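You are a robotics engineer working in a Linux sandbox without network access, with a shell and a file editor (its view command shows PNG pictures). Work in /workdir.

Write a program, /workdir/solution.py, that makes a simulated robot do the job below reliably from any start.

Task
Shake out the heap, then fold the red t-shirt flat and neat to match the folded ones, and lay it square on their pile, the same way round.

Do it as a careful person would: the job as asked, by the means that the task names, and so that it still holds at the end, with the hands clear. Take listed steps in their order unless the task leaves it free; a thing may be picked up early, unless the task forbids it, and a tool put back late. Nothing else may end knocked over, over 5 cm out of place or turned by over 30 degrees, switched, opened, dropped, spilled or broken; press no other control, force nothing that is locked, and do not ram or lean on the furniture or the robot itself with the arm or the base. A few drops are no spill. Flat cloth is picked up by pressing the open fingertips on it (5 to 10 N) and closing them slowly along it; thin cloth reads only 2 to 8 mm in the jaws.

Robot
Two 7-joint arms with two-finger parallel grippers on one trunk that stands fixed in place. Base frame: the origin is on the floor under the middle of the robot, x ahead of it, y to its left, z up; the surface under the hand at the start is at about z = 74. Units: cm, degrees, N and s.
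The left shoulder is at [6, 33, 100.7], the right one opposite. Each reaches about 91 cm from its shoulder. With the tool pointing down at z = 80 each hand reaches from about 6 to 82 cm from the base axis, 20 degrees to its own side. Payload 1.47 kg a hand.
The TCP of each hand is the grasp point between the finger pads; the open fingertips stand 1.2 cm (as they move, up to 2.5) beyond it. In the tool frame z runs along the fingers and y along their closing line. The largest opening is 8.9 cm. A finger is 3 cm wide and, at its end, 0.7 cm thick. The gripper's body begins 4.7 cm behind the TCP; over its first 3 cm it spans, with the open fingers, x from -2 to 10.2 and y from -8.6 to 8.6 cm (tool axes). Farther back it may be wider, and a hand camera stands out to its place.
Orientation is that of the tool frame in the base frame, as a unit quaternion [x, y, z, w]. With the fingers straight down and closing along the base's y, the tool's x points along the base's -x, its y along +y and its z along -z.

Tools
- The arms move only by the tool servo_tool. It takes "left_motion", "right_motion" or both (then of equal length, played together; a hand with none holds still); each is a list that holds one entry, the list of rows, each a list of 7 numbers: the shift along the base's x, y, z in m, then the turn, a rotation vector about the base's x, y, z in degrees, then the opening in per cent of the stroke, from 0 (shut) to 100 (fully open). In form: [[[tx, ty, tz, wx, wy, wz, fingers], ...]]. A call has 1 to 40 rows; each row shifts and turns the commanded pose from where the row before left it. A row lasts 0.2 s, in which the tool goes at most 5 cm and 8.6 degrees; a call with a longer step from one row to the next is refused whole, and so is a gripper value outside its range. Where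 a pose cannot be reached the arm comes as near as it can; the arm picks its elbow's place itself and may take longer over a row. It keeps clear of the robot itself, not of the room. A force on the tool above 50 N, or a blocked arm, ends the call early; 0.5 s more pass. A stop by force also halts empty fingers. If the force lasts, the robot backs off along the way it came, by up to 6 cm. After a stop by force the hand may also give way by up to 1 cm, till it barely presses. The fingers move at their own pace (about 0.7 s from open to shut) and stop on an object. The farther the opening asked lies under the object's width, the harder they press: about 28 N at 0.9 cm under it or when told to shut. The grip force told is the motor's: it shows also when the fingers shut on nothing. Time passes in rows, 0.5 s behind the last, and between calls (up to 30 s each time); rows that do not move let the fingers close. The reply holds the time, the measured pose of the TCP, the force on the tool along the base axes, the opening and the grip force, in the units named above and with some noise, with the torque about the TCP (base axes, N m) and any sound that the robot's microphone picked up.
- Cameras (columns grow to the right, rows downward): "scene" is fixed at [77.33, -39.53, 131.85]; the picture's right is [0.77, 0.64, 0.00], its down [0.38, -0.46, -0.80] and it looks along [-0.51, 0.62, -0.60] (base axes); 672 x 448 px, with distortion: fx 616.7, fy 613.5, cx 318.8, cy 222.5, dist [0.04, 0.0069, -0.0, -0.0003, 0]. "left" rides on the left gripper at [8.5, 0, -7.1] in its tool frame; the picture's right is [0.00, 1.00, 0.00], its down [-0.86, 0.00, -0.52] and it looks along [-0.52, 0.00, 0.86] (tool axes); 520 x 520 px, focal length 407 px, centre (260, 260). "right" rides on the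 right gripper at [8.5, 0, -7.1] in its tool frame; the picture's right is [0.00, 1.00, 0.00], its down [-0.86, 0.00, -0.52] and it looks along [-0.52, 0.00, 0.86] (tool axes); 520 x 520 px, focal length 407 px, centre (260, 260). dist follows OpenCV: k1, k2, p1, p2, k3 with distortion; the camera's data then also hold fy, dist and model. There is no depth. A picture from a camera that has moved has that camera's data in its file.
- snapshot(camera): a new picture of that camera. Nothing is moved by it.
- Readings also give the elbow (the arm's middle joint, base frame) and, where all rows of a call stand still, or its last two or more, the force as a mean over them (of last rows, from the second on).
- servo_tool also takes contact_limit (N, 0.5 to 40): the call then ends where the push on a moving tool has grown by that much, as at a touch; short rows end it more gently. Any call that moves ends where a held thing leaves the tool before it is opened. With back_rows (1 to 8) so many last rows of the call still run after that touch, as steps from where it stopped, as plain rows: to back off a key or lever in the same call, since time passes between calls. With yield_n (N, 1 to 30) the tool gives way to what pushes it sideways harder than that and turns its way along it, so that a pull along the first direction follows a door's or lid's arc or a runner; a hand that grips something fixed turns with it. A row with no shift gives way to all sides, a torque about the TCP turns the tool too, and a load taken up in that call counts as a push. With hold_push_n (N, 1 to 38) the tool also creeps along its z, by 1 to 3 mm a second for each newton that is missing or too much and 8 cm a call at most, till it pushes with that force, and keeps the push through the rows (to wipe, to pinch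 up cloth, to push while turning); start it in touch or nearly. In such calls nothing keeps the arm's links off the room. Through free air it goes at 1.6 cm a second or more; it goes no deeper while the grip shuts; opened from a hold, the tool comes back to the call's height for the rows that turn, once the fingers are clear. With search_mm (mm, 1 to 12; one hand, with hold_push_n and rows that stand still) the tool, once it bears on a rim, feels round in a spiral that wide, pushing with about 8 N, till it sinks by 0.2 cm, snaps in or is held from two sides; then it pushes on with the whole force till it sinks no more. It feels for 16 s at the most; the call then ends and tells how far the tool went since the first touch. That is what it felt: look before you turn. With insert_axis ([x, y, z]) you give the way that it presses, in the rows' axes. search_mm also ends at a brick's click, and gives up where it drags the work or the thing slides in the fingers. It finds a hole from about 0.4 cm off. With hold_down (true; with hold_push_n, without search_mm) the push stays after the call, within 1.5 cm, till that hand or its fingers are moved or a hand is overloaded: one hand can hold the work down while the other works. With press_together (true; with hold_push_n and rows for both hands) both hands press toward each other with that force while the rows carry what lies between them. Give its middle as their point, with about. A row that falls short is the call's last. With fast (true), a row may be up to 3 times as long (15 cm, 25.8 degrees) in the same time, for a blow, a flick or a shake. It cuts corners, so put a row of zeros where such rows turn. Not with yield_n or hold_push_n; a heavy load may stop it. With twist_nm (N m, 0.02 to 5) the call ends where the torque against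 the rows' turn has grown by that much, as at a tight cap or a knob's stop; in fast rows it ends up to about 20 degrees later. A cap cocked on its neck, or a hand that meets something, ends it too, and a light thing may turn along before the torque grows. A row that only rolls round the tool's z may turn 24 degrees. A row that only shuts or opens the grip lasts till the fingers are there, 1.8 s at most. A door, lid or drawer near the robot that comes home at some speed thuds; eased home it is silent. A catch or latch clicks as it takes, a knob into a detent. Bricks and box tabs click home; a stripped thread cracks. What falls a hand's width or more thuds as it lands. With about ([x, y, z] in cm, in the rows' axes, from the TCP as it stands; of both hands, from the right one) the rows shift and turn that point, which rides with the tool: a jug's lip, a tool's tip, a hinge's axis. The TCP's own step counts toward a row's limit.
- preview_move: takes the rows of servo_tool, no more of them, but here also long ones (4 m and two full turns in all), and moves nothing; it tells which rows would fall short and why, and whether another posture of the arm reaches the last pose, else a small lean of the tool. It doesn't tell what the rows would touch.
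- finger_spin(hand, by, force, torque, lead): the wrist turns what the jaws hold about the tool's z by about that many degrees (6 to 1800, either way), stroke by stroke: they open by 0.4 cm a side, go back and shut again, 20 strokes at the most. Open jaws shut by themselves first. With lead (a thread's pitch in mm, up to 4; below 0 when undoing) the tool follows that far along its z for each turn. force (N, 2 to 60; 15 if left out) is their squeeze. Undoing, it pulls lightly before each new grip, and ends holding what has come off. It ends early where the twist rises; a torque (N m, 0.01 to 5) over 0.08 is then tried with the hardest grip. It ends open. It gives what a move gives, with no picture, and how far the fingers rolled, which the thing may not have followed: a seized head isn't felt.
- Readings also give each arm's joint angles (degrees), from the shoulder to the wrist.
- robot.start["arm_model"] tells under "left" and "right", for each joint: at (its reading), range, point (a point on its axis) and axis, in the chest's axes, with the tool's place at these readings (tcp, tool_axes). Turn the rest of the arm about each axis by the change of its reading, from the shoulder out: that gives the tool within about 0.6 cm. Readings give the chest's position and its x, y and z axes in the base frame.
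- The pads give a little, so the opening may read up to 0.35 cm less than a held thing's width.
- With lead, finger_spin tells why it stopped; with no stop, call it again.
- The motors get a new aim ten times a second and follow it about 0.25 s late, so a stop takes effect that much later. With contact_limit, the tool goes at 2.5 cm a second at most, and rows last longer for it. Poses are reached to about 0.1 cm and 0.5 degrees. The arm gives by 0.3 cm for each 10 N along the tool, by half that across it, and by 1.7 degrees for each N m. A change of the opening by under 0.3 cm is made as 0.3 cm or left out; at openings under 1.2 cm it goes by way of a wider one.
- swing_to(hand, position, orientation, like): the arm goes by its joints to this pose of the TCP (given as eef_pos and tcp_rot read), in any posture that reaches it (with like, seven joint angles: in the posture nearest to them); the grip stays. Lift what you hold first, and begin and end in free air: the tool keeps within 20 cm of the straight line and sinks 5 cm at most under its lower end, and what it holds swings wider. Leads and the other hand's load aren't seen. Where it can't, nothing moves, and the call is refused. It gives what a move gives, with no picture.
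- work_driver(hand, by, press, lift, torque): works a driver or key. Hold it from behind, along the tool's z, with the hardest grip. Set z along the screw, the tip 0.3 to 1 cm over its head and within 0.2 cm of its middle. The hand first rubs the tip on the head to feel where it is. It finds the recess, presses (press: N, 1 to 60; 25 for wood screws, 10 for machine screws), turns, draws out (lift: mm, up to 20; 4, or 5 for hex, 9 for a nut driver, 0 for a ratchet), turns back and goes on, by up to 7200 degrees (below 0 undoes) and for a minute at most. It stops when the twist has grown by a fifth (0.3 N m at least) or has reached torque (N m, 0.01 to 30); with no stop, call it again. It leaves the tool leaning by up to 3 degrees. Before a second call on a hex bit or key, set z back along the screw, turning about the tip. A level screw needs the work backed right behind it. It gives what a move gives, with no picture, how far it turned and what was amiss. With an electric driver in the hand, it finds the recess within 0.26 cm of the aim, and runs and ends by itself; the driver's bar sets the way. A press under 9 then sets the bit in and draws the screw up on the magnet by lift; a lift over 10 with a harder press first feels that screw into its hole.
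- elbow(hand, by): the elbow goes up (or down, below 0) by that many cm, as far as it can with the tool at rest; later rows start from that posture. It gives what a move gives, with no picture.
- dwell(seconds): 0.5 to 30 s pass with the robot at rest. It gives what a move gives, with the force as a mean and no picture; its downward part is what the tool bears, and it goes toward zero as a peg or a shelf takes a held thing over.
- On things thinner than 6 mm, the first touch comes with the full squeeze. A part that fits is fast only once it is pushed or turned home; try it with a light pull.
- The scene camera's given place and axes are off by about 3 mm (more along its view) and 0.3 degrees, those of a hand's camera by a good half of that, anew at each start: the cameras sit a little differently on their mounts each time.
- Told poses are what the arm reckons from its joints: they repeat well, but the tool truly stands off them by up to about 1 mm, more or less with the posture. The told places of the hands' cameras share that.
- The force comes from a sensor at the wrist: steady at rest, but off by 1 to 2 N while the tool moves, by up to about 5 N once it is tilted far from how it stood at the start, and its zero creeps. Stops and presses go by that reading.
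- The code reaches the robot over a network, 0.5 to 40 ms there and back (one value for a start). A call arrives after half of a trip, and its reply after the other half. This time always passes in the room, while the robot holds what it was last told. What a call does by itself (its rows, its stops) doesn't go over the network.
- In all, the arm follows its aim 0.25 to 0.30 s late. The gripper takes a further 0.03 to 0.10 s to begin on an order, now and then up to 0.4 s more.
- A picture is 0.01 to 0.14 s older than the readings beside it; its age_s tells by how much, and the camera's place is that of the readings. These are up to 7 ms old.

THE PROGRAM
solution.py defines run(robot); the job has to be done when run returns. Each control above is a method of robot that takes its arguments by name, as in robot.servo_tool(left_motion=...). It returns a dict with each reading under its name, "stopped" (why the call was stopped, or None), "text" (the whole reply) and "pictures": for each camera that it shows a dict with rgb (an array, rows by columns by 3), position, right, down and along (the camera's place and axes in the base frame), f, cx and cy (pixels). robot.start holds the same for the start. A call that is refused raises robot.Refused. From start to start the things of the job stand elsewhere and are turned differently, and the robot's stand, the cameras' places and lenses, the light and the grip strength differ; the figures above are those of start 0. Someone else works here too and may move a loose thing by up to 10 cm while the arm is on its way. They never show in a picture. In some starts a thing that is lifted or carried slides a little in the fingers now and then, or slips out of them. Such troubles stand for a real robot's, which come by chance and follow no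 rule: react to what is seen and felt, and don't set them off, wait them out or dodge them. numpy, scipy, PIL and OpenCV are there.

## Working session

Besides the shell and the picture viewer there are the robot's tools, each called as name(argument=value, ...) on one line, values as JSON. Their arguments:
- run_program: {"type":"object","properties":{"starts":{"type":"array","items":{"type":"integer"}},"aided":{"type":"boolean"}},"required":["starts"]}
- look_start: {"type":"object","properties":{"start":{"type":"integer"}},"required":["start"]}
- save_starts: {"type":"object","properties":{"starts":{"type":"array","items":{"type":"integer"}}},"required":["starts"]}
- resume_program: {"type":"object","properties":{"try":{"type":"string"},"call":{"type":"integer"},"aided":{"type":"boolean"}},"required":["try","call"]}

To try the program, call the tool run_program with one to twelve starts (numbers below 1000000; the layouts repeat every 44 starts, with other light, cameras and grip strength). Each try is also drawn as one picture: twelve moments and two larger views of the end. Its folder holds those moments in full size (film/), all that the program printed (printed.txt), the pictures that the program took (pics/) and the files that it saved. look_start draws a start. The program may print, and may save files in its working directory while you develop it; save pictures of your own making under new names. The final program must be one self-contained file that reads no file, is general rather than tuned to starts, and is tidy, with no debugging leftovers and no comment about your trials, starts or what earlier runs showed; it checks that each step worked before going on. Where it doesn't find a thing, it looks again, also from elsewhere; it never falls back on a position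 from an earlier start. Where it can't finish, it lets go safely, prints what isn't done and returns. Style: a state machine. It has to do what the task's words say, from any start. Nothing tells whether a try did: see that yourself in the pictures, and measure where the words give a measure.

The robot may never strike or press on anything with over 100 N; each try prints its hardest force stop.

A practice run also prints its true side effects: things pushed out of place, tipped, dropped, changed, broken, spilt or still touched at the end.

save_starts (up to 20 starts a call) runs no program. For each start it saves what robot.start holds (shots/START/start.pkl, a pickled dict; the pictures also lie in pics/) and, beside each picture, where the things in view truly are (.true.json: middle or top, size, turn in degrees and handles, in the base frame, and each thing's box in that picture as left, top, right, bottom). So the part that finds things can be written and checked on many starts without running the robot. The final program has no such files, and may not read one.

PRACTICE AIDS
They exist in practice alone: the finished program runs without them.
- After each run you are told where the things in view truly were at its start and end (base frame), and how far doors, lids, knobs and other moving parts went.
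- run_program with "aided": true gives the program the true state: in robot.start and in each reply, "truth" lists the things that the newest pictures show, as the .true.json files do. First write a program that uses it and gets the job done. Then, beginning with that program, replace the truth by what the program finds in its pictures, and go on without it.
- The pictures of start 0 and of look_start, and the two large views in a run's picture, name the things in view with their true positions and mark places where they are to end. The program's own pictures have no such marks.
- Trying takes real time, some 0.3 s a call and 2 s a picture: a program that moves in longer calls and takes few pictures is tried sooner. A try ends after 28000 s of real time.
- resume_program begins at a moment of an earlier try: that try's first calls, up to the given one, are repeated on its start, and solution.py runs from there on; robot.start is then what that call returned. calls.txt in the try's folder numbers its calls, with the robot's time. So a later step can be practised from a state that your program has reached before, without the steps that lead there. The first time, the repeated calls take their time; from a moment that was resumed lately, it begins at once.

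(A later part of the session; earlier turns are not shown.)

View /workdir/tmp/m.png

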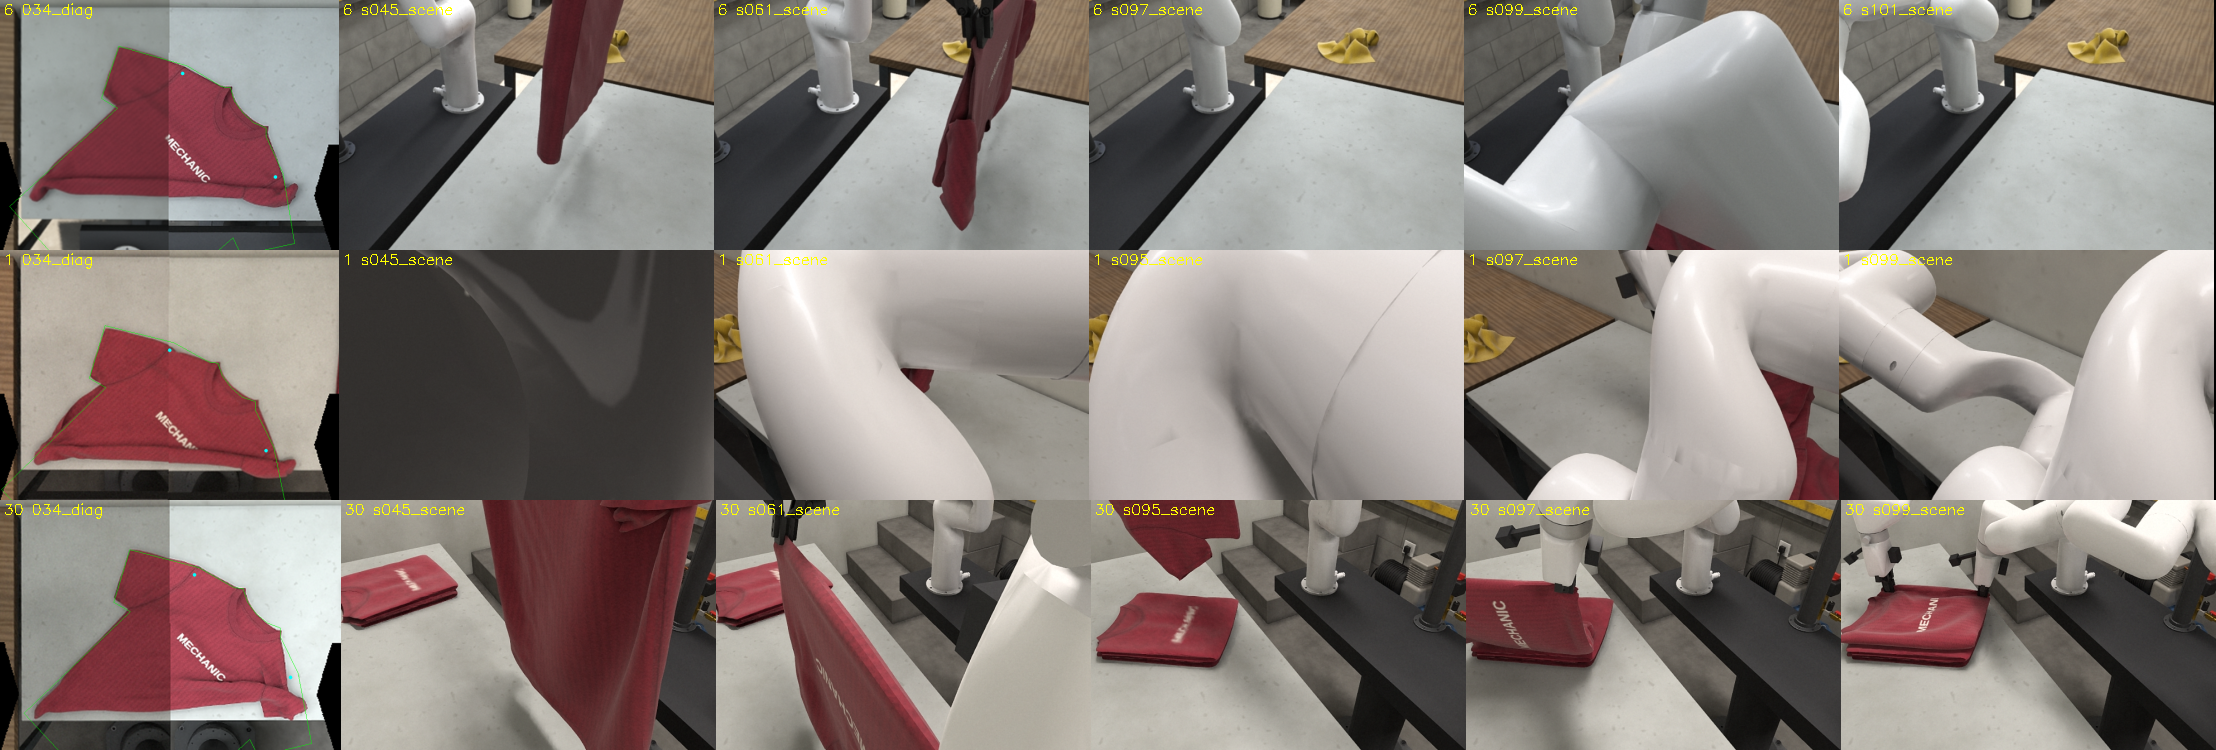

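```bash
cd /workdir && wc -l src/*.py && cat src/lib.py
```

```text
   88 src/base.py
   62 src/dev.py
   77 src/e2.py
  491 src/job.py
   32 src/kin.py
  358 src/lib.py
    3 src/main.py
 1111 total
import numpy as np
import cv2
from scipy import ndimage
from scipy.spatial import cKDTree
from scipy.spatial.transform import Rotation as Rot

SIDES = ('left', 'right')
OTHER = {'left': 'right', 'right': 'left'}
SIGN = {'left': 1.0, 'right': -1.0}
TABLE_Z = 74.0
STROKE = 8.9
FINGERS_DOWN = Rot.from_quat([1, 0, 0, 0])


def vec(*v):
    return np.array(v, float)


def unit(v):
    return np.asarray(v, float) / max(np.linalg.norm(v), 1e-9)


def at(xy, z):
    return vec(xy[0], xy[1], z)


def perp(v):
    return vec(-v[1], v[0])


def heading(v):
    return float(np.degrees(np.arctan2(v[1], v[0])))


def direction(deg):
    return vec(np.cos(np.radians(deg)), np.sin(np.radians(deg)))


def wrap(deg):
    return (deg + 180.0) % 360.0 - 180.0


def aim(azimuth=0.0, tilt=0.0, spin=0.0):
    """Fingers down, then leaning by tilt toward the azimuth, with the camera on top."""
    return Rot.from_euler('ZYZ', [azimuth, -tilt, spin], degrees=True) * FINGERS_DOWN


def tip_length(opening):
    """How far the fingertips stand beyond the TCP at an opening in cm."""
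    return np.sqrt(5.5 ** 2 - (opening / 2 - 0.87) ** 2) - 3.0


def shoulder(side):
    return vec(6, 33 * SIGN[side], 100.7)


def stretch(side, p, rot):
    """Distance from the shoulder to the wrist for a pose; the arm is straight at 65 cm."""
    z = rot.apply([0, 0, 1])
    d = p - 24.7 * z - shoulder(side)
    along = d @ z
    return float(np.hypot(np.linalg.norm(d - along * z) - 7.6, along))


class Setback(Exception):
    """A step did not work."""


class Hands:
    """Moves the two hands along paths of poses."""

    def __init__(self, robot):
        self.robot = robot
        self.state = dict(robot.start)
        self.opening = {s: (self.width(s) if self.state[s + '_finger_force'] < 5 else 0.0) for s in SIDES}

    def pos(self, side):
        return np.array(self.state[side + '_eef_pos'], float)

    def rot(self, side):
        return Rot.from_quat(self.state[side + '_tcp_rot'])

    def force(self, side):
        return np.array(self.state[side + '_force'], float)

    def width(self, side):
        return float(self.state[side + '_grip_width'])

    def call(self, name, **arguments):
        reply = getattr(self.robot, name)(**arguments)
        self.state.update(reply)
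        return reply

    def picture(self, camera):
        return self.call('snapshot', camera=camera)['pictures'][camera]

    def play(self, poses, **options):
        """poses: for each hand a list of (position, rotation, opening), one for each row."""
        rows = {}
        for side, track in poses.items():
            p, q = self.pos(side), self.rot(side)
            rows[side] = []
            for position, rotation, opening in track:
                turn = (rotation * q.inv()).as_rotvec(degrees=True)
                percent = np.clip(100 * opening / STROKE, 0, 100)
                rows[side].append([float(v) for v in (*((position - p) / 100), *turn, percent)])
                p, q = position, rotation
            self.opening[side] = track[-1][2]
        for first in range(0, len(rows[side]), 40):
            reply = self.call('servo_tool', **{s + '_motion': [r[first:first + 40]] for s, r in rows.items()}, **options)
            if reply['stopped']:
                return False
        return True

    def follow(self, paths, step=4.8, rest=0, **options):
        """paths: for each hand equally many waypoints (position, rotation[, opening]); None keeps a value."""
        turn = 24.0 if options.get('fast') else 8.2
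        now = {s: (self.pos(s), self.rot(s), self.opening[s]) for s in paths}
        poses = {s: [] for s in paths}
        for points in zip(*paths.values()):
            goal, count = {}, 1
            for side, point in zip(paths, points):
                point = list(point) + [None] * (3 - len(point))
                p, q, w = (old if new is None else new for old, new in zip(now[side], point))
                goal[side] = (np.array(p, float), q, w)
                angle = np.degrees((q * now[side][1].inv()).magnitude())
                count = max(count, int(np.ceil(np.linalg.norm(p - now[side][0]) / step)), int(np.ceil(angle / turn)))
            for side, (p, q, w) in goal.items():
                p0, q0, _ = now[side]
                axis = (q * q0.inv()).as_rotvec()
                poses[side] += [(p0 + t * (p - p0), Rot.from_rotvec(t * axis) * q0, w) for t in np.arange(1, count + 1) / count]
            now = goal
        for side in poses:
            poses[side] += [now[side]] * rest
        done = self.play(poses, **options)
        return done and all(np.linalg.norm(self.pos(s) - now[s][0]) < 2.0 for s in paths)

    def move(self, paths, **options):
        if not self.follow(paths, **options):
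            raise Setback('a move was cut short')

    def swing(self, side, position, rot, yaw):
        """Goes to a pose by the joints, with the elbow up and the wrist unwound."""
        azimuth = heading(position[:2] - shoulder(side)[:2])
        like = [-SIGN[side] * azimuth, 0, 0, 90, 0, 70, SIGN[side] * wrap(yaw - azimuth)]
        try:
            self.call('swing_to', hand=side, position=position.tolist(), orientation=rot.as_quat().tolist(), like=[float(v) for v in like])
        except self.robot.Refused as refusal:
            say('swing refused', side, position, refusal)
            self.move({side: [(position, rot)]})

    def is_twisted(self, side):
        return abs(self.state[side + '_joint angles'][2]) > 40


# ---------------------------------------------------------------- pictures

CELL = 0.25
X0, X1, Y0, Y1 = 5.0, 105.0, -85.0, 75.0
GRID_X = np.arange(X0, X1, CELL)
GRID_Y = np.arange(Y0, Y1, CELL)
FINGER_OUTLINE = np.array([(0, 385), (52, 308), (104, 308), (124, 395), (80, 520), (0, 520)])


def project(pic, points):
    d = np.asarray(points, float) - pic['position']
    depth = np.maximum(d @ pic['along'], 1e-3)
    u, v = d @ pic['right'] / depth, d @ pic['down'] / depth
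    if 'dist' in pic:
        r2 = u * u + v * v
        gain = 1 + pic['dist'][0] * r2 + pic['dist'][1] * r2 * r2
        u, v = u * gain, v * gain
    return pic['cx'] + pic['f'] * u, pic['cy'] + pic.get('fy', pic['f']) * v


def redness(rgb):
    rgb = rgb.astype(np.float32)
    return (rgb[..., 0] - rgb[..., 1]) / (rgb[..., 0] + rgb[..., 1] + 12)


def plan_view(pictures, z):
    """The pictures of the hand cameras as one map of the plane at height z (rows: x, columns: y)."""
    grid = np.stack(np.broadcast_arrays(GRID_X[:, None], GRID_Y[None, :], z), -1)
    colour = np.zeros(grid.shape, np.uint8)
    best = np.zeros(grid.shape[:2], np.float32)
    for pic in pictures:
        clear = np.ones(pic['rgb'].shape[:2], np.uint8)
        cv2.fillPoly(clear, [FINGER_OUTLINE, FINGER_OUTLINE * (-1, 1) + (520, 0)], 0)
        u, v = (c.astype(np.float32) for c in project(pic, grid))
        seen = cv2.remap(clear, u, v, cv2.INTER_NEAREST)
        score = seen / np.linalg.norm(grid - pic['position'], axis=-1)
        better = score > best
        colour[better] = cv2.remap(pic['rgb'], u, v, cv2.INTER_LINEAR, borderMode=cv2.BORDER_REPLICATE)[better]
        best = np.maximum(best, score)
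    return colour, best > 0


def cell_points(mask):
    i, j = np.nonzero(mask)
    return np.stack([GRID_X[i], GRID_Y[j]], 1)


def blobs(mask, least=20.0):
    """Connected parts of a map mask of at least so many square cm, the largest first."""
    count, labels, stats, _ = cv2.connectedComponentsWithStats(mask.astype(np.uint8), connectivity=4)
    order = [k for k in np.argsort(-stats[:, 4]) if k and stats[k, 4] * CELL ** 2 >= least]
    return [labels == k for k in order]


def cells(points):
    points = np.atleast_2d(points)
    i = np.clip(np.round((points[:, 0] - X0) / CELL).astype(int), 0, len(GRID_X) - 1)
    j = np.clip(np.round((points[:, 1] - Y0) / CELL).astype(int), 0, len(GRID_Y) - 1)
    return i, j


def polygon_mask(points, margin=0.0):
    mask = np.zeros((len(GRID_X), len(GRID_Y)), np.uint8)
    i, j = cells(points)
    cv2.fillPoly(mask, [np.stack([j, i], 1)], 1)
    return grown(mask, margin)


def grown(mask, margin):
    return cv2.distanceTransform((mask == 0).astype(np.uint8), cv2.DIST_L2, 3) * CELL <= margin


def normals_of(ring, reach):
    tangent = np.roll(ring, -reach, 0) - np.roll(ring, reach, 0)
    turning = np.sign(np.sum(ring[:, 0] * tangent[:, 1] - ring[:, 1] * tangent[:, 0]))
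    return turning * tangent[:, ::-1] * (1, -1) / np.maximum(np.linalg.norm(tangent, axis=1, keepdims=True), 1e-6)


def rim(mask, known):
    """Points of a blob's outline and their outward normals, where the map shows what lies beyond."""
    contour = max(cv2.findContours(mask.astype(np.uint8), cv2.RETR_EXTERNAL, cv2.CHAIN_APPROX_NONE)[0], key=len)[:, 0]
    ring = ndimage.uniform_filter1d(np.stack([GRID_X[contour[:, 1]], GRID_Y[contour[:, 0]]], 1), 3, axis=0, mode='wrap')
    normals = normals_of(ring, 4)
    ring = ring + normals * CELL / 2
    keep = known[cells(ring + 0.6 * normals)] & (np.arange(len(ring)) % 2 == 0)
    return ring[keep], normals[keep]


class Frame:
    """A garment's place on the table: its first axis points to the collar, its second to the left of that."""

    def __init__(self, origin, angle):
        self.origin, self.angle = np.array(origin, float), wrap(angle)
        self.up = direction(angle)
        self.axes = np.stack([self.up, perp(self.up)])

    def world(self, points):
        return self.origin + np.asarray(points, float) @ self.axes

    def local(self, points):
        return (np.asarray(points, float) - self.origin) @ self.axes.T


class Outline:
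    """A symmetric garment outline, given by its left half, that can be fitted to the rim of a blob."""

    def __init__(self, half):
        half = np.array(half, float)
        self.corners = np.vstack([half, half[-2:0:-1] * (1, -1)])
        closed = np.vstack([self.corners, self.corners[:1]])
        run = np.r_[0, np.cumsum(np.linalg.norm(np.diff(closed, axis=0), axis=1))]
        steps = np.arange(0, run[-1], 0.5)
        self.points = np.stack([np.interp(steps, run, closed[:, k]) for k in (0, 1)], 1)
        self.normals = normals_of(self.points, 2)
        self.tree = cKDTree(np.hstack([self.points, 2.5 * self.normals]))

    def guesses(self, points, normals, count=8):
        """The frames for which most pairs of like-directed outline points vote."""
        points, normals = points[::3], normals[::3]
        found = []
        for angle in range(0, 360, 5):
            axes = Frame((0, 0), angle).axes
            i, j = np.nonzero(normals @ (self.normals[::3] @ axes).T > 0.95)
            shift = points[i] - self.points[::3][j] @ axes
            low = shift.min(0)
            index = ((shift - low) / 1.5).astype(int)
            votes = np.zeros(index.max(0) + 1, np.float32)
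            np.add.at(votes, tuple(index.T), 1)
            votes = cv2.GaussianBlur(votes, (3, 3), 0.8)
            peak = np.unravel_index(votes.argmax(), votes.shape)
            found.append((votes.max(), Frame(low + 1.5 * (np.array(peak) + 0.5), angle)))
        chosen = []
        for _, frame in sorted(found, key=lambda item: -item[0]):
            if all(abs(wrap(frame.angle - other.angle)) > 12 for other in chosen):
                chosen.append(frame)
        return chosen[:count]

    def refine(self, frame, points, normals, weights=1.0):
        for scale in (2.5, 2.0, 1.5, 1.2, 1.0, 0.8, 0.8, 0.8):
            local = frame.local(points)
            distance, k = self.tree.query(np.hstack([local, 2.5 * normals @ frame.axes.T]))
            n = self.normals[k]
            w = np.sqrt(np.exp(-0.5 * (distance / (1.5 * scale)) ** 2) * weights)
            design = np.column_stack([n, local[:, 0] * n[:, 1] - local[:, 1] * n[:, 0]]) * w[:, None]
            error = np.sum((local - self.points[k]) * n, 1) * w
            step = np.linalg.solve(design.T @ design + np.diag([0.1, 0.1, 10.0]), design.T @ error)
            frame = Frame(frame.world(step[:2]), frame.angle + np.degrees(step[2]))
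        return frame

    def misses(self, frame, points, normals):
        """For each point of the outline, how far it is from a rim point that faces the same way."""
        tree = cKDTree(np.hstack([frame.local(points), 2.5 * normals @ frame.axes.T]))
        return tree.query(np.hstack([self.points, 2.5 * self.normals]))[0]

    def fit(self, mask, known, outside_cost=0.15):
        """The best frame, and a score: cm of matched outline less a cost for cloth outside it."""
        points, normals = rim(mask, known)
        best = (None, -np.inf)
        for frame in self.guesses(points, normals):
            frame = self.refine(frame, points, normals)
            matched = 0.5 * np.sum(np.exp(-0.5 * (self.misses(frame, points, normals) / 1.3) ** 2))
            outside = np.sum(mask & ~polygon_mask(frame.world(self.corners), 2.0)) * CELL ** 2
            best = max(best, (frame, matched - outside_cost * outside), key=lambda item: item[1])
        return best


# Outlines in cm. The shirt's origin is between the tips of its collar, a folded one's at its middle.
SHIRT_LENGTH, BODY_HALF = 68.3, 24.0
FOLD_WIDTH, FOLD_LENGTH = 28.0, 36.2
COLLAR = [(-2.1, 0), (-1.7, 4), (0, 7.5), (-1.6, 9.3)]
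SHIRT = Outline(COLLAR + [(-5.0, 20.2), (-15.6, 37), (-28.9, 29.4), (-27.4, 24.3), (-SHIRT_LENGTH, BODY_HALF), (-SHIRT_LENGTH, 0)])
FOLDED = Outline([(15.9, 0), (16.2, 4), (17.4, 7.2), (16.0, 8.7), (14.7, 13.7), (-17.4, 13.3), (-17.9, 0)])
PILE_Z = 77.7


class Table:
    """The near, far and left edges of the table top. A wall stands at the far one."""

    def __init__(self, pictures):
        colour, seen = plan_view(pictures, TABLE_Z)
        light = np.where(seen & (redness(colour) < 0.22), colour[..., 2].astype(float), np.nan)
        self.near = self.edge(light[:, (GRID_Y > -25) & (GRID_Y < 40)], GRID_X, 42, 12)
        self.far = self.edge(light[:, (GRID_Y > 0) & (GRID_Y < 40)], GRID_X, self.near + 54, self.near + 62)
        rows = (GRID_X > self.near + 22) & (GRID_X < self.far - 3)
        self.left = self.edge(light[rows].T, GRID_Y, 30, 72)

    @staticmethod
    def edge(light, axis, inner, outer):
        """Where the brightness first drops sharply on the way from inner to outer."""
        way = int(np.sign(outer - inner))
        drop = np.nan_to_num(way * (light[:-4] - light[4:]) / (light[4:] + light[:-4] + 30)).mean(1)
        span = np.flatnonzero((axis[2:-2] - inner) * (axis[2:-2] - outer) < 0)[::way]
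        first = np.argmax(drop[span] >= 0.4 * drop[span].max())
        return float(axis[2:-2][span[first + np.argmax(drop[span[first:first + 6]])]])

    def region(self, margin):
        x, y = GRID_X[:, None], GRID_Y[None, :]
        return (x > self.near - margin) & (x < self.far + 3) & (y < self.left + margin)


def red_blobs(colour, region, least):
    red = (redness(cv2.GaussianBlur(colour, (3, 3), 0.6)) > 0.25) & region
    return blobs(ndimage.binary_fill_holes(ndimage.binary_opening(red)), least)
```

```bash
cd /workdir && cat src/job.py
```

```text
# ---------------------------------------------------------------- how the hands stand

NEAREST, REACH = 19.0, 60.5
HAND_HULL = np.array([(x, y * sign, z) for sign in (1, -1) for x, y, z in
                      ((10.5, 5, -4.7), (10.5, 5, -11), (2.5, 8.7, -5), (-2.5, 8.7, -5), (-6, 5, -16), (0, 3, 2.5))])


def strain(side, p, rot, wall):
    """By how many cm a pose is out of the arm's easy reach or too near the wall."""
    span = stretch(side, p, rot)
    return max(span - REACH, NEAREST - span, 0) + 2 * max(p[0] + rot.apply(HAND_HULL)[:, 0].max() + 2.5 - wall, 0)


def leaning(side, p, yaw, wall, lean=(0.0, 0.0)):
    """The tool turned to yaw with its fingers leaning by lean (degrees toward x and y), and further as reach and the wall need."""
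    outward = unit(p[:2] - shoulder(side)[:2])
    best = (np.inf, None)
    for extra in sorted(range(-45, 110, 3), key=abs):
        v = lean + extra * outward
        rot = aim(heading(v), np.linalg.norm(v), yaw - heading(v))
        best = min(best, (strain(side, p, rot, wall), rot), key=lambda item: item[0])
        if best[0] == 0:
            break
    return best[1]


def pinch_stance(side, xy, closing, wall, later_turn, least_tilt=0):
    """Yaw and lean that put both fingertips down at xy, closing as nearly as reach allows along closing."""
    outward = heading(xy - shoulder(side)[:2])
    options = []
    for flip in (90, -90):
        for twist in range(-90, 91, 10):
            spin = wrap(heading(closing) + flip + twist - outward)
            wind = max(abs(spin), abs(spin + later_turn))
            tilts = (t for t in range(least_tilt, 61, 10) if strain(side, at(xy, 78), aim(outward + spin, t), wall) < 1)
            tilt = next(tilts, None) if wind < 140 else None
            if tilt is not None:
                options.append((abs(twist) + 0.5 * tilt + 0.05 * wind, outward + spin, tilt))
    if not options:
        raise Setback('the cloth is out of reach')
    return min(options)[1:]


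class Pushes:
    """Pushes with two fingertips on the pile's sides and near end. Places in the plane are complex numbers here."""

    GYRATION = 14.0
    STANCES = (('right', 25), ('left', 25), ('right', 0))

    def __init__(self):
        edges = ((90, 14.2, range(-8, 11, 2)), (-90, 14.2, range(-10, 9, 2)), (0, 18.0, range(-6, 7, 2)))
        rows = [(inward, depth, offset, travel) for inward, depth, offsets in edges for offset in offsets
                for travel in (*np.arange(1.0, 8), *np.arange(8.0, 29, 2)) if abs(offset) * travel < self.GYRATION ** 2]
        self.inward, depth, self.offset, self.travel = np.array(rows).T
        self.way = np.exp(1j * np.radians(self.inward))
        self.place = (1j * self.offset - depth - 1.4) * self.way

    def after(self, origin, angle, part=1.0):
        turn = -part * self.travel * self.offset / self.GYRATION ** 2
        return origin + part * self.travel * np.sinc(turn / (2 * np.pi)) * self.way * np.exp(1j * (angle + turn / 2)), angle + turn

    def stances(self, origin, angle):
        """For each stance, which pushes the arm reaches from beginning to end."""
        for side, tilt in self.STANCES:
            fine = (self.inward != 0) | (tilt > 0)
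            for (o, a), gap in (((origin, angle), 3.5), (self.after(origin, angle), 0.0)):
                wrist = o + np.exp(1j * a) * (self.place - (gap + 26 * np.sin(np.radians(tilt))) * self.way)
                fine = fine & (np.abs(np.abs(wrist - complex(*shoulder(side)[:2])) - 47.5) < 20.5)
            yield fine

    def best(self, pile, goal, place_weight, left_limit):
        """The first of the one or two pushes that take the pile nearest to the goal: its stance and the frames on the way."""
        start = complex(*pile.origin), np.radians(pile.angle)

        def effort(origin, angle):
            allowed = np.any(list(self.stances(origin, angle)), axis=0) & (self.after(origin, angle)[0].imag < left_limit)
            return np.where(allowed, 0.8 + 0.02 * self.travel, np.inf)

        def miss(origin, angle):
            return np.hypot(place_weight * np.abs(origin - complex(*goal.origin)), 12 * (angle - np.radians(goal.angle)))

        first = self.after(*start)
        column = first[0][:, None], first[1][:, None]
        total = effort(*start) + np.minimum(miss(*first), (effort(*column) + miss(*self.after(*column))).min(1))
        k = int(np.argmin(total))
        if total[k] >= miss(*start):
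            return None
        stance = next(s for s, fine in zip(self.STANCES, self.stances(*start)) if fine[k])
        poses = (self.after(*start, part) for part in np.linspace(0, 1, 2 + int(self.travel[k] / 3)))
        frames = [Frame((o[k].real, o[k].imag), np.degrees(a[k])) for o, a in poses]
        return stance, vec(self.place[k].real, self.place[k].imag), self.inward[k], frames


# ---------------------------------------------------------------- the job

class View:
    """What the hand cameras show of the shirt."""

    def __init__(self, pictures, table, pile, z=TABLE_Z + 0.4):
        self.colour, seen = plan_view(pictures, z)
        self.known = seen & table.region(8)
        if pile:
            self.known &= ~polygon_mask(pile.world(FOLDED.corners), 3.0)
        parts = red_blobs(self.colour, self.known, 40)
        if not parts:
            raise Setback('the shirt is not in view')
        self.mask = parts[0]
        self.points = cell_points(self.mask)

    def tip(self, score, inset=2.5):
        """A place to pinch just inside the end of the cloth that scores highest, and the way that end points."""
        end = self.points[np.argmax(score)]
        way = unit(end - self.points[np.linalg.norm(self.points - end, axis=1) < 8].mean(0))
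        return end - inset * way, way

    def lane(self, point, way):
        """How far the cloth reaches behind and ahead of a point along a line through it."""
        offsets = self.points - point
        along = offsets[np.abs(offsets @ perp(way)) < 0.5] @ way
        return (along.min(), along.max()) if len(along) else (0.0, 0.0)

    def print_area(self):
        inner = ~grown(~self.mask, 1.0)
        return np.sum(inner & (redness(self.colour) < 0.2)) * CELL ** 2


class Job:
    def __init__(self, robot):
        self.hands = Hands(robot)
        self.pushes = Pushes()
        self.table = self.pile = self.home = self.view = self.frame = None
        self.yaw = {s: 0.0 for s in SIDES}

    # ---- looking

    def lookout(self, side):
        near, left = (self.table.near, self.table.left) if self.table else (27.0, 52.0)
        return vec(near + 17, left - (22 if side == 'left' else 60), 133), aim(0, 40), STROKE

    def withdraw(self, sides=SIDES):
        hands = self.hands
        hands.follow({s: [self.lookout(s)] for s in sides})
        for side in sides:
            position, rot, _ = self.lookout(side)
            if hands.is_twisted(side) or np.linalg.norm(hands.pos(side) - position) > 2:
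                hands.swing(side, position, rot, 0)

    def look(self, z=TABLE_Z + 0.4):
        self.withdraw()
        self.view = View([self.hands.picture(s) for s in SIDES], self.table, self.pile, z)
        return self.view

    def find_pile(self, picture, z=PILE_Z):
        colour, seen = plan_view([picture], z)
        fits = [FOLDED.fit(m, seen, 0.005) for m in red_blobs(colour, self.table.region(6), 500)]
        frame, score = max(fits, key=lambda item: item[1], default=(None, 0))
        if frame: print('pile', frame.origin, frame.angle, score)
        if frame: note(self, 'pile', polys=[frame.world(FOLDED.corners)], colour=colour)
        return frame if score > 50 else None

    def look_at_pile(self, expected, z=PILE_Z):
        for shift in ((-6, 0), (-10, -8), (-10, 10)):
            self.hands.follow({'right': [(at(expected.origin + shift, 133), aim(0, 34), STROKE)]})
            pile = self.find_pile(self.hands.picture('right'), z)
            if pile:
                return pile
        raise Setback('the pile is not in view')

    def free_middle(self):
        """The middle of the free stretch of table between the pile and the table's left edge."""
        right = max(self.pile.world(FOLDED.corners)[:, 1].max(), self.table.left - 80)
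        return (self.table.left + right) / 2

    # ---- handling

    def pose(self, side, p, yaw, lean=(0.0, 0.0)):
        return vec(*p), leaning(side, vec(*p), yaw, self.table.far, lean)

    def hover(self, side, p, yaw, lean, opening):
        """Brings a free hand to a place above p, well off the wall."""
        above = vec(min(p[0], self.table.far - 19), p[1], p[2] + 17)
        self.hands.swing(side, *self.pose(side, above, yaw, lean), yaw)
        self.hands.opening[side] = opening

    def pinch(self, spots, opening=5.0, later_turn=0.0, floor=TABLE_Z, least_tilt=None):
        """spots: for each hand the place and the closing direction. Presses the fingertips down and shuts them."""
        hands, paths = self.hands, {}
        for side, (xy, closing) in sorted(spots.items(), key=lambda item: -item[1][0][0]):
            self.yaw[side], tilt = pinch_stance(side, xy, closing, self.table.far, later_turn, (least_tilt or {}).get(side, 0))
            rot = aim(self.yaw[side], tilt)
            low = at(xy, floor + 0.9 + 1.5 * np.sin(np.radians(tilt))) - tip_length(opening) * rot.apply([0, 0, 1])
            self.hover(side, low, self.yaw[side], tilt * direction(self.yaw[side]), opening)
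            paths[side] = [(low + vec(0, 0, 6), rot), (low + vec(0, 0, 3), rot), (low + vec(0, 0, 1), rot), (low, rot)]
            print('  stance', side, xy, round(self.yaw[side]), tilt)
        hands.move(paths)
        rest = {s: hands.force(s)[2] for s in spots}
        press = dict(hold_push_n=7.0, insert_axis=[0, 0, -1])
        for _ in range(4):
            hands.follow({s: [(None, None)] for s in spots}, rest=3, **press)
            if all(hands.force(s)[2] - rest[s] > 4 for s in spots):
                break
        for _ in range(4):
            closing = {s: [(hands.pos(s) + vec(0, 0, 0.04 * k), hands.rot(s), max(hands.width(s) * (1 - k / 5) - 0.5 * (hands.width(s) < 1.5), 0))
                           for k in range(1, 6)] for s in spots}
            if hands.play(closing, **press):
                break

    def check_hold(self, sides):
        if any(self.hands.width(s) < 0.08 for s in sides):
            raise Setback('a hand is empty')

    def carry(self, paths, lean=None, **options):
        """paths: for each hand the waypoints of its grip; lean: for each hand how its fingers are to lean."""
        lean = lean or {}
        self.hands.move({s: [self.pose(s, p, self.yaw[s], lean.get(s, (0, 0))) for p in points] for s, points in paths.items()}, **options)
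        self.check_hold(paths)

    def held_line(self):
        """The way from the right hand's grip to the left one's."""
        return (self.hands.pos('left') - self.hands.pos('right'))[:2]

    def carry_line(self, middles, span, across=vec(0, 1), **options):
        """Carries the held edge, which runs from the right hand along across, through the given places of its middle."""
        self.carry({s: [vec(*m) + at(SIGN[s] * span / 2 * across, 0) for m in middles] for s in SIDES}, **options)

    def swing_line(self, middle, span, across=vec(0, 1), lean=None):
        """Takes the held edge to a new middle and turns it, and the hands with it, till it runs along across."""
        hands, lean = self.hands, lean or {}
        start, angle = (hands.pos('left') + hands.pos('right')) / 2, heading(self.held_line())
        turn = wrap(heading(across) - angle)
        paths = {s: [] for s in SIDES}
        for t in np.linspace(0, 1, 3 + int(abs(turn) / 15))[1:]:
            for side in SIDES:
                p = start + t * (middle - start) + at(SIGN[side] * span / 2 * direction(angle + t * turn), 0)
                paths[side].append(self.pose(side, p, self.yaw[side] + t * turn, lean.get(side, (0, 0))))
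        hands.move(paths)
        for side in SIDES:
            self.yaw[side] += turn
        self.check_hold(SIDES)

    def raise_hands(self, sides, by):
        self.carry({s: [self.hands.pos(s) + vec(0, 0, by)] for s in sides})

    def tighten(self, most, force=3.5):
        """Draws the hands apart till the cloth between them is taut; returns their distance."""
        hands, across = self.hands, at(unit(self.held_line()), 0)
        hands.follow({s: [(hands.pos(s) + SIGN[s] * most / 2 * across, None)] for s in SIDES}, contact_limit=force)
        return float(np.linalg.norm(self.held_line()))

    def shake(self, sides, times, depth=12.0):
        hands = self.hands
        hands.play({s: [(hands.pos(s) - vec(0, 0, dz), hands.rot(s), 0.0) for dz in (depth, 0) * times + (0,)] for s in sides}, fast=True)
        self.check_hold(sides)

    def let_go(self, sides, opening=4.5):
        hands = self.hands
        hands.follow({s: [(hands.pos(s) + vec(0, 0, 0.05), None, opening)] for s in sides}, rest=1)
        hands.follow({s: [(hands.pos(s) + vec(0, 0, 9) - 3 * hands.rot(s).apply([0, 0, 1]), None)] for s in sides})

    # ---- sliding the pile

    def push_pile(self, stance, place, inward, frames):
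        """One push with the open fingertips against the lowest shirt."""
        hands, (side, tilt) = self.hands, stance
        spin = 0 if tilt else 180

        def pose(frame, gap=0.0, lift=0.0):
            rot = aim(frame.angle + inward, tilt, spin)
            tips = at(frame.world(place - gap * direction(inward)), TABLE_Z + 0.7 + tilt / 60 + lift)
            return tips - tip_length(STROKE) * rot.apply([0, 0, 1]), rot, STROKE

        first, last = frames[0], frames[-1]
        self.hover(side, pose(first, 3.5)[0], first.angle + inward + spin, tilt * direction(first.angle + inward), STROKE)
        hands.move({side: [pose(first, 3.5, 6)]})
        hands.move({side: [pose(first, 3.5)]}, contact_limit=8.0)
        hands.follow({side: [pose(frame) for frame in frames]}, step=1.6)
        back = hands.pos(side) - at(3 * direction(last.angle + inward), 0)
        hands.follow({side: [(back, None), self.pose(side, back + vec(0, 0, 22), last.angle + inward + spin)]})
        say('push', stance, inward, place, '->', last.origin, round(last.angle))
        if side == 'left':
            self.withdraw(['left'])

    def drag_pile(self, goal):
        """Presses the open fingertips on the pile and draws it to the goal."""
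        hands, spot = self.hands, self.pile.world((-2, 0))
        yaw = heading(spot - shoulder('right')[:2])
        top = at(spot, PILE_Z + 1.0 + tip_length(STROKE))
        self.hover('right', top, yaw, (0, 0), STROKE)
        hands.move({'right': [(top + vec(0, 0, 2), aim(yaw)), (top, None)]})
        press = dict(hold_push_n=8.0, insert_axis=[0, 0, -1])
        hands.follow({'right': [(None, None)]}, rest=7, **press)
        shift = goal.origin - self.pile.origin
        hands.follow({'right': [(hands.pos('right') + at(shift + 1.2 * unit(shift), 0), None)]}, step=1.2, **press)
        hands.follow({'right': [(hands.pos('right') + vec(0, 0, 14), None)]})
        say('drag', shift)

    def slide_pile(self, goal, loaded):
        """Pushes the pile, and drags it if nothing lies on it, till it stands at the goal."""
        for _ in range(6):
            off, turn = np.linalg.norm(self.pile.origin - goal.origin), abs(wrap(self.pile.angle - goal.angle))
            if off < 2.0 and turn < 7:
                return
            if loaded:
                push = self.pushes.best(self.pile, goal, 1.0, np.inf)
            else:
                push = self.pushes.best(self.pile, goal, 0.15, goal.origin[1] + 2) if turn >= 7 else None
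            if push:
                self.push_pile(*push)
            elif loaded or off < 2.0:
                return
            else:
                self.drag_pile(goal)
            self.pile = self.look_at_pile(push[-1][-1] if push else goal, PILE_Z + 1.2 * loaded)
            say('  at', self.pile.origin, round(self.pile.angle), 'goal', goal.origin, round(goal.angle))

    # ---- states

    def survey(self):
        hands = self.hands
        for side in SIDES:
            position, rot, _ = self.lookout(side)
            position[1] = 22 if side == 'left' else -48
            hands.swing(side, position, rot, 0)
        pictures = [hands.picture(s) for s in SIDES]
        self.table = Table(pictures)
        print('table', vars(self.table))
        self.pile = self.find_pile(pictures[1])
        return 'shake_out'

    def shake_out(self):
        hands, table = self.hands, self.table
        view = self.look()
        middle = view.points.mean(0)
        spot, way = view.tip(np.linalg.norm(view.points - middle, axis=1))
        note(self, 'heap', spots=[spot])
        self.pinch({'right': (spot, perp(way))}, 6.0)
        x = float(np.clip(table.near + 22, 44, 50))
        y = self.free_middle() - 12
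        self.raise_hands(['right'], 14)
        self.yaw['right'] = 30.0
        aside = vec(40, y + 50, 135)
        hands.follow({'left': [(aside, aim(0, 50))]})
        self.carry({'right': [at(spot, 112), (x, y, 162)]})
        self.shake(['right'], 3)
        self.carry({'right': [(x, y, 152), (x, y - 34, 116)]})
        hands.follow({'left': [(vec(x - 6, y + 10, 122), aim(0, 35))]})
        view = self.view = View([hands.picture('left')], table, self.pile)
        spot, way = view.tip(np.linalg.norm(view.points - hands.pos('right')[:2], axis=1), 2.2)
        note(self, 'tail', spots=[spot])
        self.pinch({'left': (spot, perp(way))}, 5.0)
        self.raise_hands(['left'], 15)
        self.yaw = {'left': 0.0, 'right': 0.0}
        y = self.free_middle()
        self.carry_line([(x + 4, y, 132)], 64)
        span = self.tighten(20) - 3
        say('D span', round(span + 3, 1))
        self.carry_line([(x + 4, y, 132)], span)
        self.shake(SIDES, 2)
        end = max(table.near + 3, 28)
        y = min(y, table.left - 6 - span / 2)
        self.carry_line([(end + 43, y, 120), (end + 6, y, 86), (end, y, 80)], span)
        self.let_go(SIDES)
        return 'spread'

    def spread(self):
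        table = self.table
        view = self.look()
        frame, score = SHIRT.fit(view.mask, view.known)
        grip = 19.5
        spots = {s: frame.world((-7.3, SIGN[s] * grip)) for s in SIDES}
        say('D fit', frame.origin, round(frame.angle), round(score), 'print', view.print_area())
        note(self, 'diag', polys=[frame.world(SHIRT.corners)], spots=spots.values())
        self.pinch({s: (spots[s], frame.up) for s in SIDES}, later_turn=-frame.angle)
        y = self.free_middle()
        self.raise_hands(SIDES, 9)
        self.swing_line(vec(42, y, 146), 2 * grip - 3)
        span = self.tighten(8, 2.5) - 1.5
        say('S span', round(span + 1.5, 1))
        self.carry_line([(42, y, 148)], span)
        self.shake(SIDES, 3)
        snap(self, 'scene')
        edge = table.near
        start, end = max(edge - 6, 16), min(table.far - 14, 77)
        self.carry_line([(start, y, 140), (start, y, 118), (edge + 22, y, 110), (end - 8, y, 88), (end, y, 78)], span)
        self.let_go(SIDES)
        self.frame = Frame((end + 7.3, y), 0)
        return 'fold_half'

    def fold_half(self):
        table, hands = self.table, self.hands
        view = self.look()
        points, normals = rim(view.mask, view.known)
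        local = self.frame.local(points)
        frame = SHIRT.refine(self.frame, points, normals, (local[:, 0] > -9) & (np.abs(local[:, 1]) < 18))
        low, high = view.lane(frame.world((-41, 0)), perp(frame.up))
        up = unit(frame.origin - frame.world((-41, (low + high) / 2)))
        across = perp(up)
        middle = frame.origin - (FOLD_LENGTH - 0.7) * up
        low, high = view.lane(middle, across)
        spots = {'left': middle + (high - 2.0) * across, 'right': middle + (low + 2.0) * across}
        span = high - low - 4.0
        say('S fit', frame.origin, round(frame.angle), round(heading(up)), 'sides', vec(low, high), 'print', view.print_area())
        note(self, 'flat', polys=[frame.world(SHIRT.corners)], spots=spots.values())
        snap(self, 'scene')
        middle = (spots['left'] + spots['right']) / 2
        goal = Frame((max(table.near + 4, 28), min(table.left - 26, 23)), 0)
        self.pinch({s: (spots[s], up) for s in SIDES}, 5.0, later_turn=wrap(goal.angle - heading(up)))
        self.carry_line([at(middle + 2 * up, 86), at(middle + 8 * up, 102), at(middle + 10 * up, 116)], span + 0.5, across)
        self.swing_line(at(goal.world((22, 0)), 118), span + 0.5, perp(goal.up))
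        span = self.tighten(5, 2.5) - 0.5
        say('H span', round(span, 1))
        snap(self, 'scene')
        start = min(46, table.far - 9 - goal.origin[0])
        self.carry_line([at(goal.world((start, 0)), 115)], span, perp(goal.up))
        self.carry_line([at(goal.world((start - 4, 0)), 106), at(goal.world((10, 0)), 82), at(goal.origin, 77.5)], span, perp(goal.up), lean={s: 25 * goal.up for s in SIDES})
        self.let_go(SIDES, 3.5)
        return 'draw_pile'

    def draw_pile(self):
        view = self.look(TABLE_Z + 0.7)
        note(self, 'halved')
        self.home = self.pile = self.look_at_pile(self.pile)
        x = max(self.table.near + 24, 47)
        for y in range(-33, -46, -1):
            goal = Frame((x, y), -35)
            if not np.any(view.mask & polygon_mask(goal.world(FOLDED.corners), 3.5)):
                break
        self.slide_pile(goal, loaded=False)
        return 'fold_sides'

    def fold_sides(self):
        table, hands = self.table, self.hands
        view = self.look(TABLE_Z + 0.7)
        points, normals = rim(view.mask, view.known)
        near = points[points[:, 0] < points[:, 0].min() + 8]
        frame = Frame((points[:, 0].min() + FOLD_LENGTH, (near[:, 1].min() + near[:, 1].max()) / 2), 0)
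        local = frame.local(points)
        frame = SHIRT.refine(frame, points, normals, (local[:, 0] > -8) & (np.abs(local[:, 1]) < 19))
        ends = [frame.world((0, v)) + view.lane(frame.world((0, v)), frame.up)[0] * frame.up for v in (-14, 14)]
        up = -perp(unit(ends[1] - ends[0]))
        line = frame.origin - FOLD_WIDTH / 2 * perp(up)
        low, high = view.lane(line, up)
        spots = {'left': line + (low + 2.0) * up, 'right': line + (high - 2.6) * up}
        span = high - low - 4.6
        say('half', frame.origin, round(frame.angle), round(heading(up)), 'line', vec(low, high), 'sides', vec(*view.lane(frame.origin - 32 * up, perp(up))))
        note(self, 'half', polys=[frame.world(SHIRT.corners)], spots=spots.values())
        goal, floor = self.pile, PILE_Z + 0.2
        self.pinch({s: (spots[s], perp(up)) for s in SIDES}, 5.0, later_turn=wrap(goal.angle - heading(up)), least_tilt={'left': 10 * (spots['left'][0] > 35)})
        middle = (spots['left'] + spots['right']) / 2
        lean = {'left': vec(0, -25), 'right': vec(0, 0)}
        self.carry_line([at(middle + 2 * perp(up), 86), at(middle + 8 * perp(up), 104)], span + 0.3, -up, lean=lean)
        u = low / 2 * 1.0 + 2.0 + span / 2 - 0.2
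        place = lambda s, h: at(goal.world((u, s - FOLD_WIDTH / 2)), floor + h)
        self.swing_line(place(2, 56), span + 0.3, -goal.up, lean)
        span += 0.3
        say('P', 'widths', hands.width('left'), hands.width('right'), 'pull', (hands.force('right') - hands.force('left'))[:2] @ unit(self.held_line()) / 2)
        snap(self, 'scene')
        self.carry_line([place(4, 52), place(18, 37), place(30, 28), place(35, 27)], span, -goal.up, lean=lean)
        snap(self, 'scene')
        self.carry_line([place(25, 27), place(12, 18), place(4, 7), place(1.5, 4)], span, -goal.up)
        snap(self, 'scene')
        self.let_go(SIDES, 3.5)
        return 'check'

    def check(self):
        hands, pile = self.hands, self.pile
        self.withdraw(['left'])
        hands.follow({'right': [(at(pile.origin - (6, 0), 133), aim(0, 34), STROKE)]})
        view = self.view = View([hands.picture('right')], self.table, None, PILE_Z + 1.5)
        say('packet length', [vec(*view.lane(pile.world((0, v)), pile.up)) for v in (11, 7, -7, -11)],
            'width', [vec(*view.lane(pile.world((u, 0)), perp(pile.up))) for u in (-15, 0, 12)])
        note(self, 'packet', polys=[pile.world(FOLDED.corners)])
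        side_views(self)
        return 'return_pile'

    def return_pile(self):
        self.slide_pile(self.home, loaded=True)
        return 'done'

    def run(self, state='survey'):
        for _ in range(12):
            if state == 'done':
                break
            print('STATE', state)
            try:
                state = getattr(self, state)()
            except Setback as setback:
                say('SETBACK in', state, setback)
                snap(self, 'scene', 'left', 'right')
                return
```

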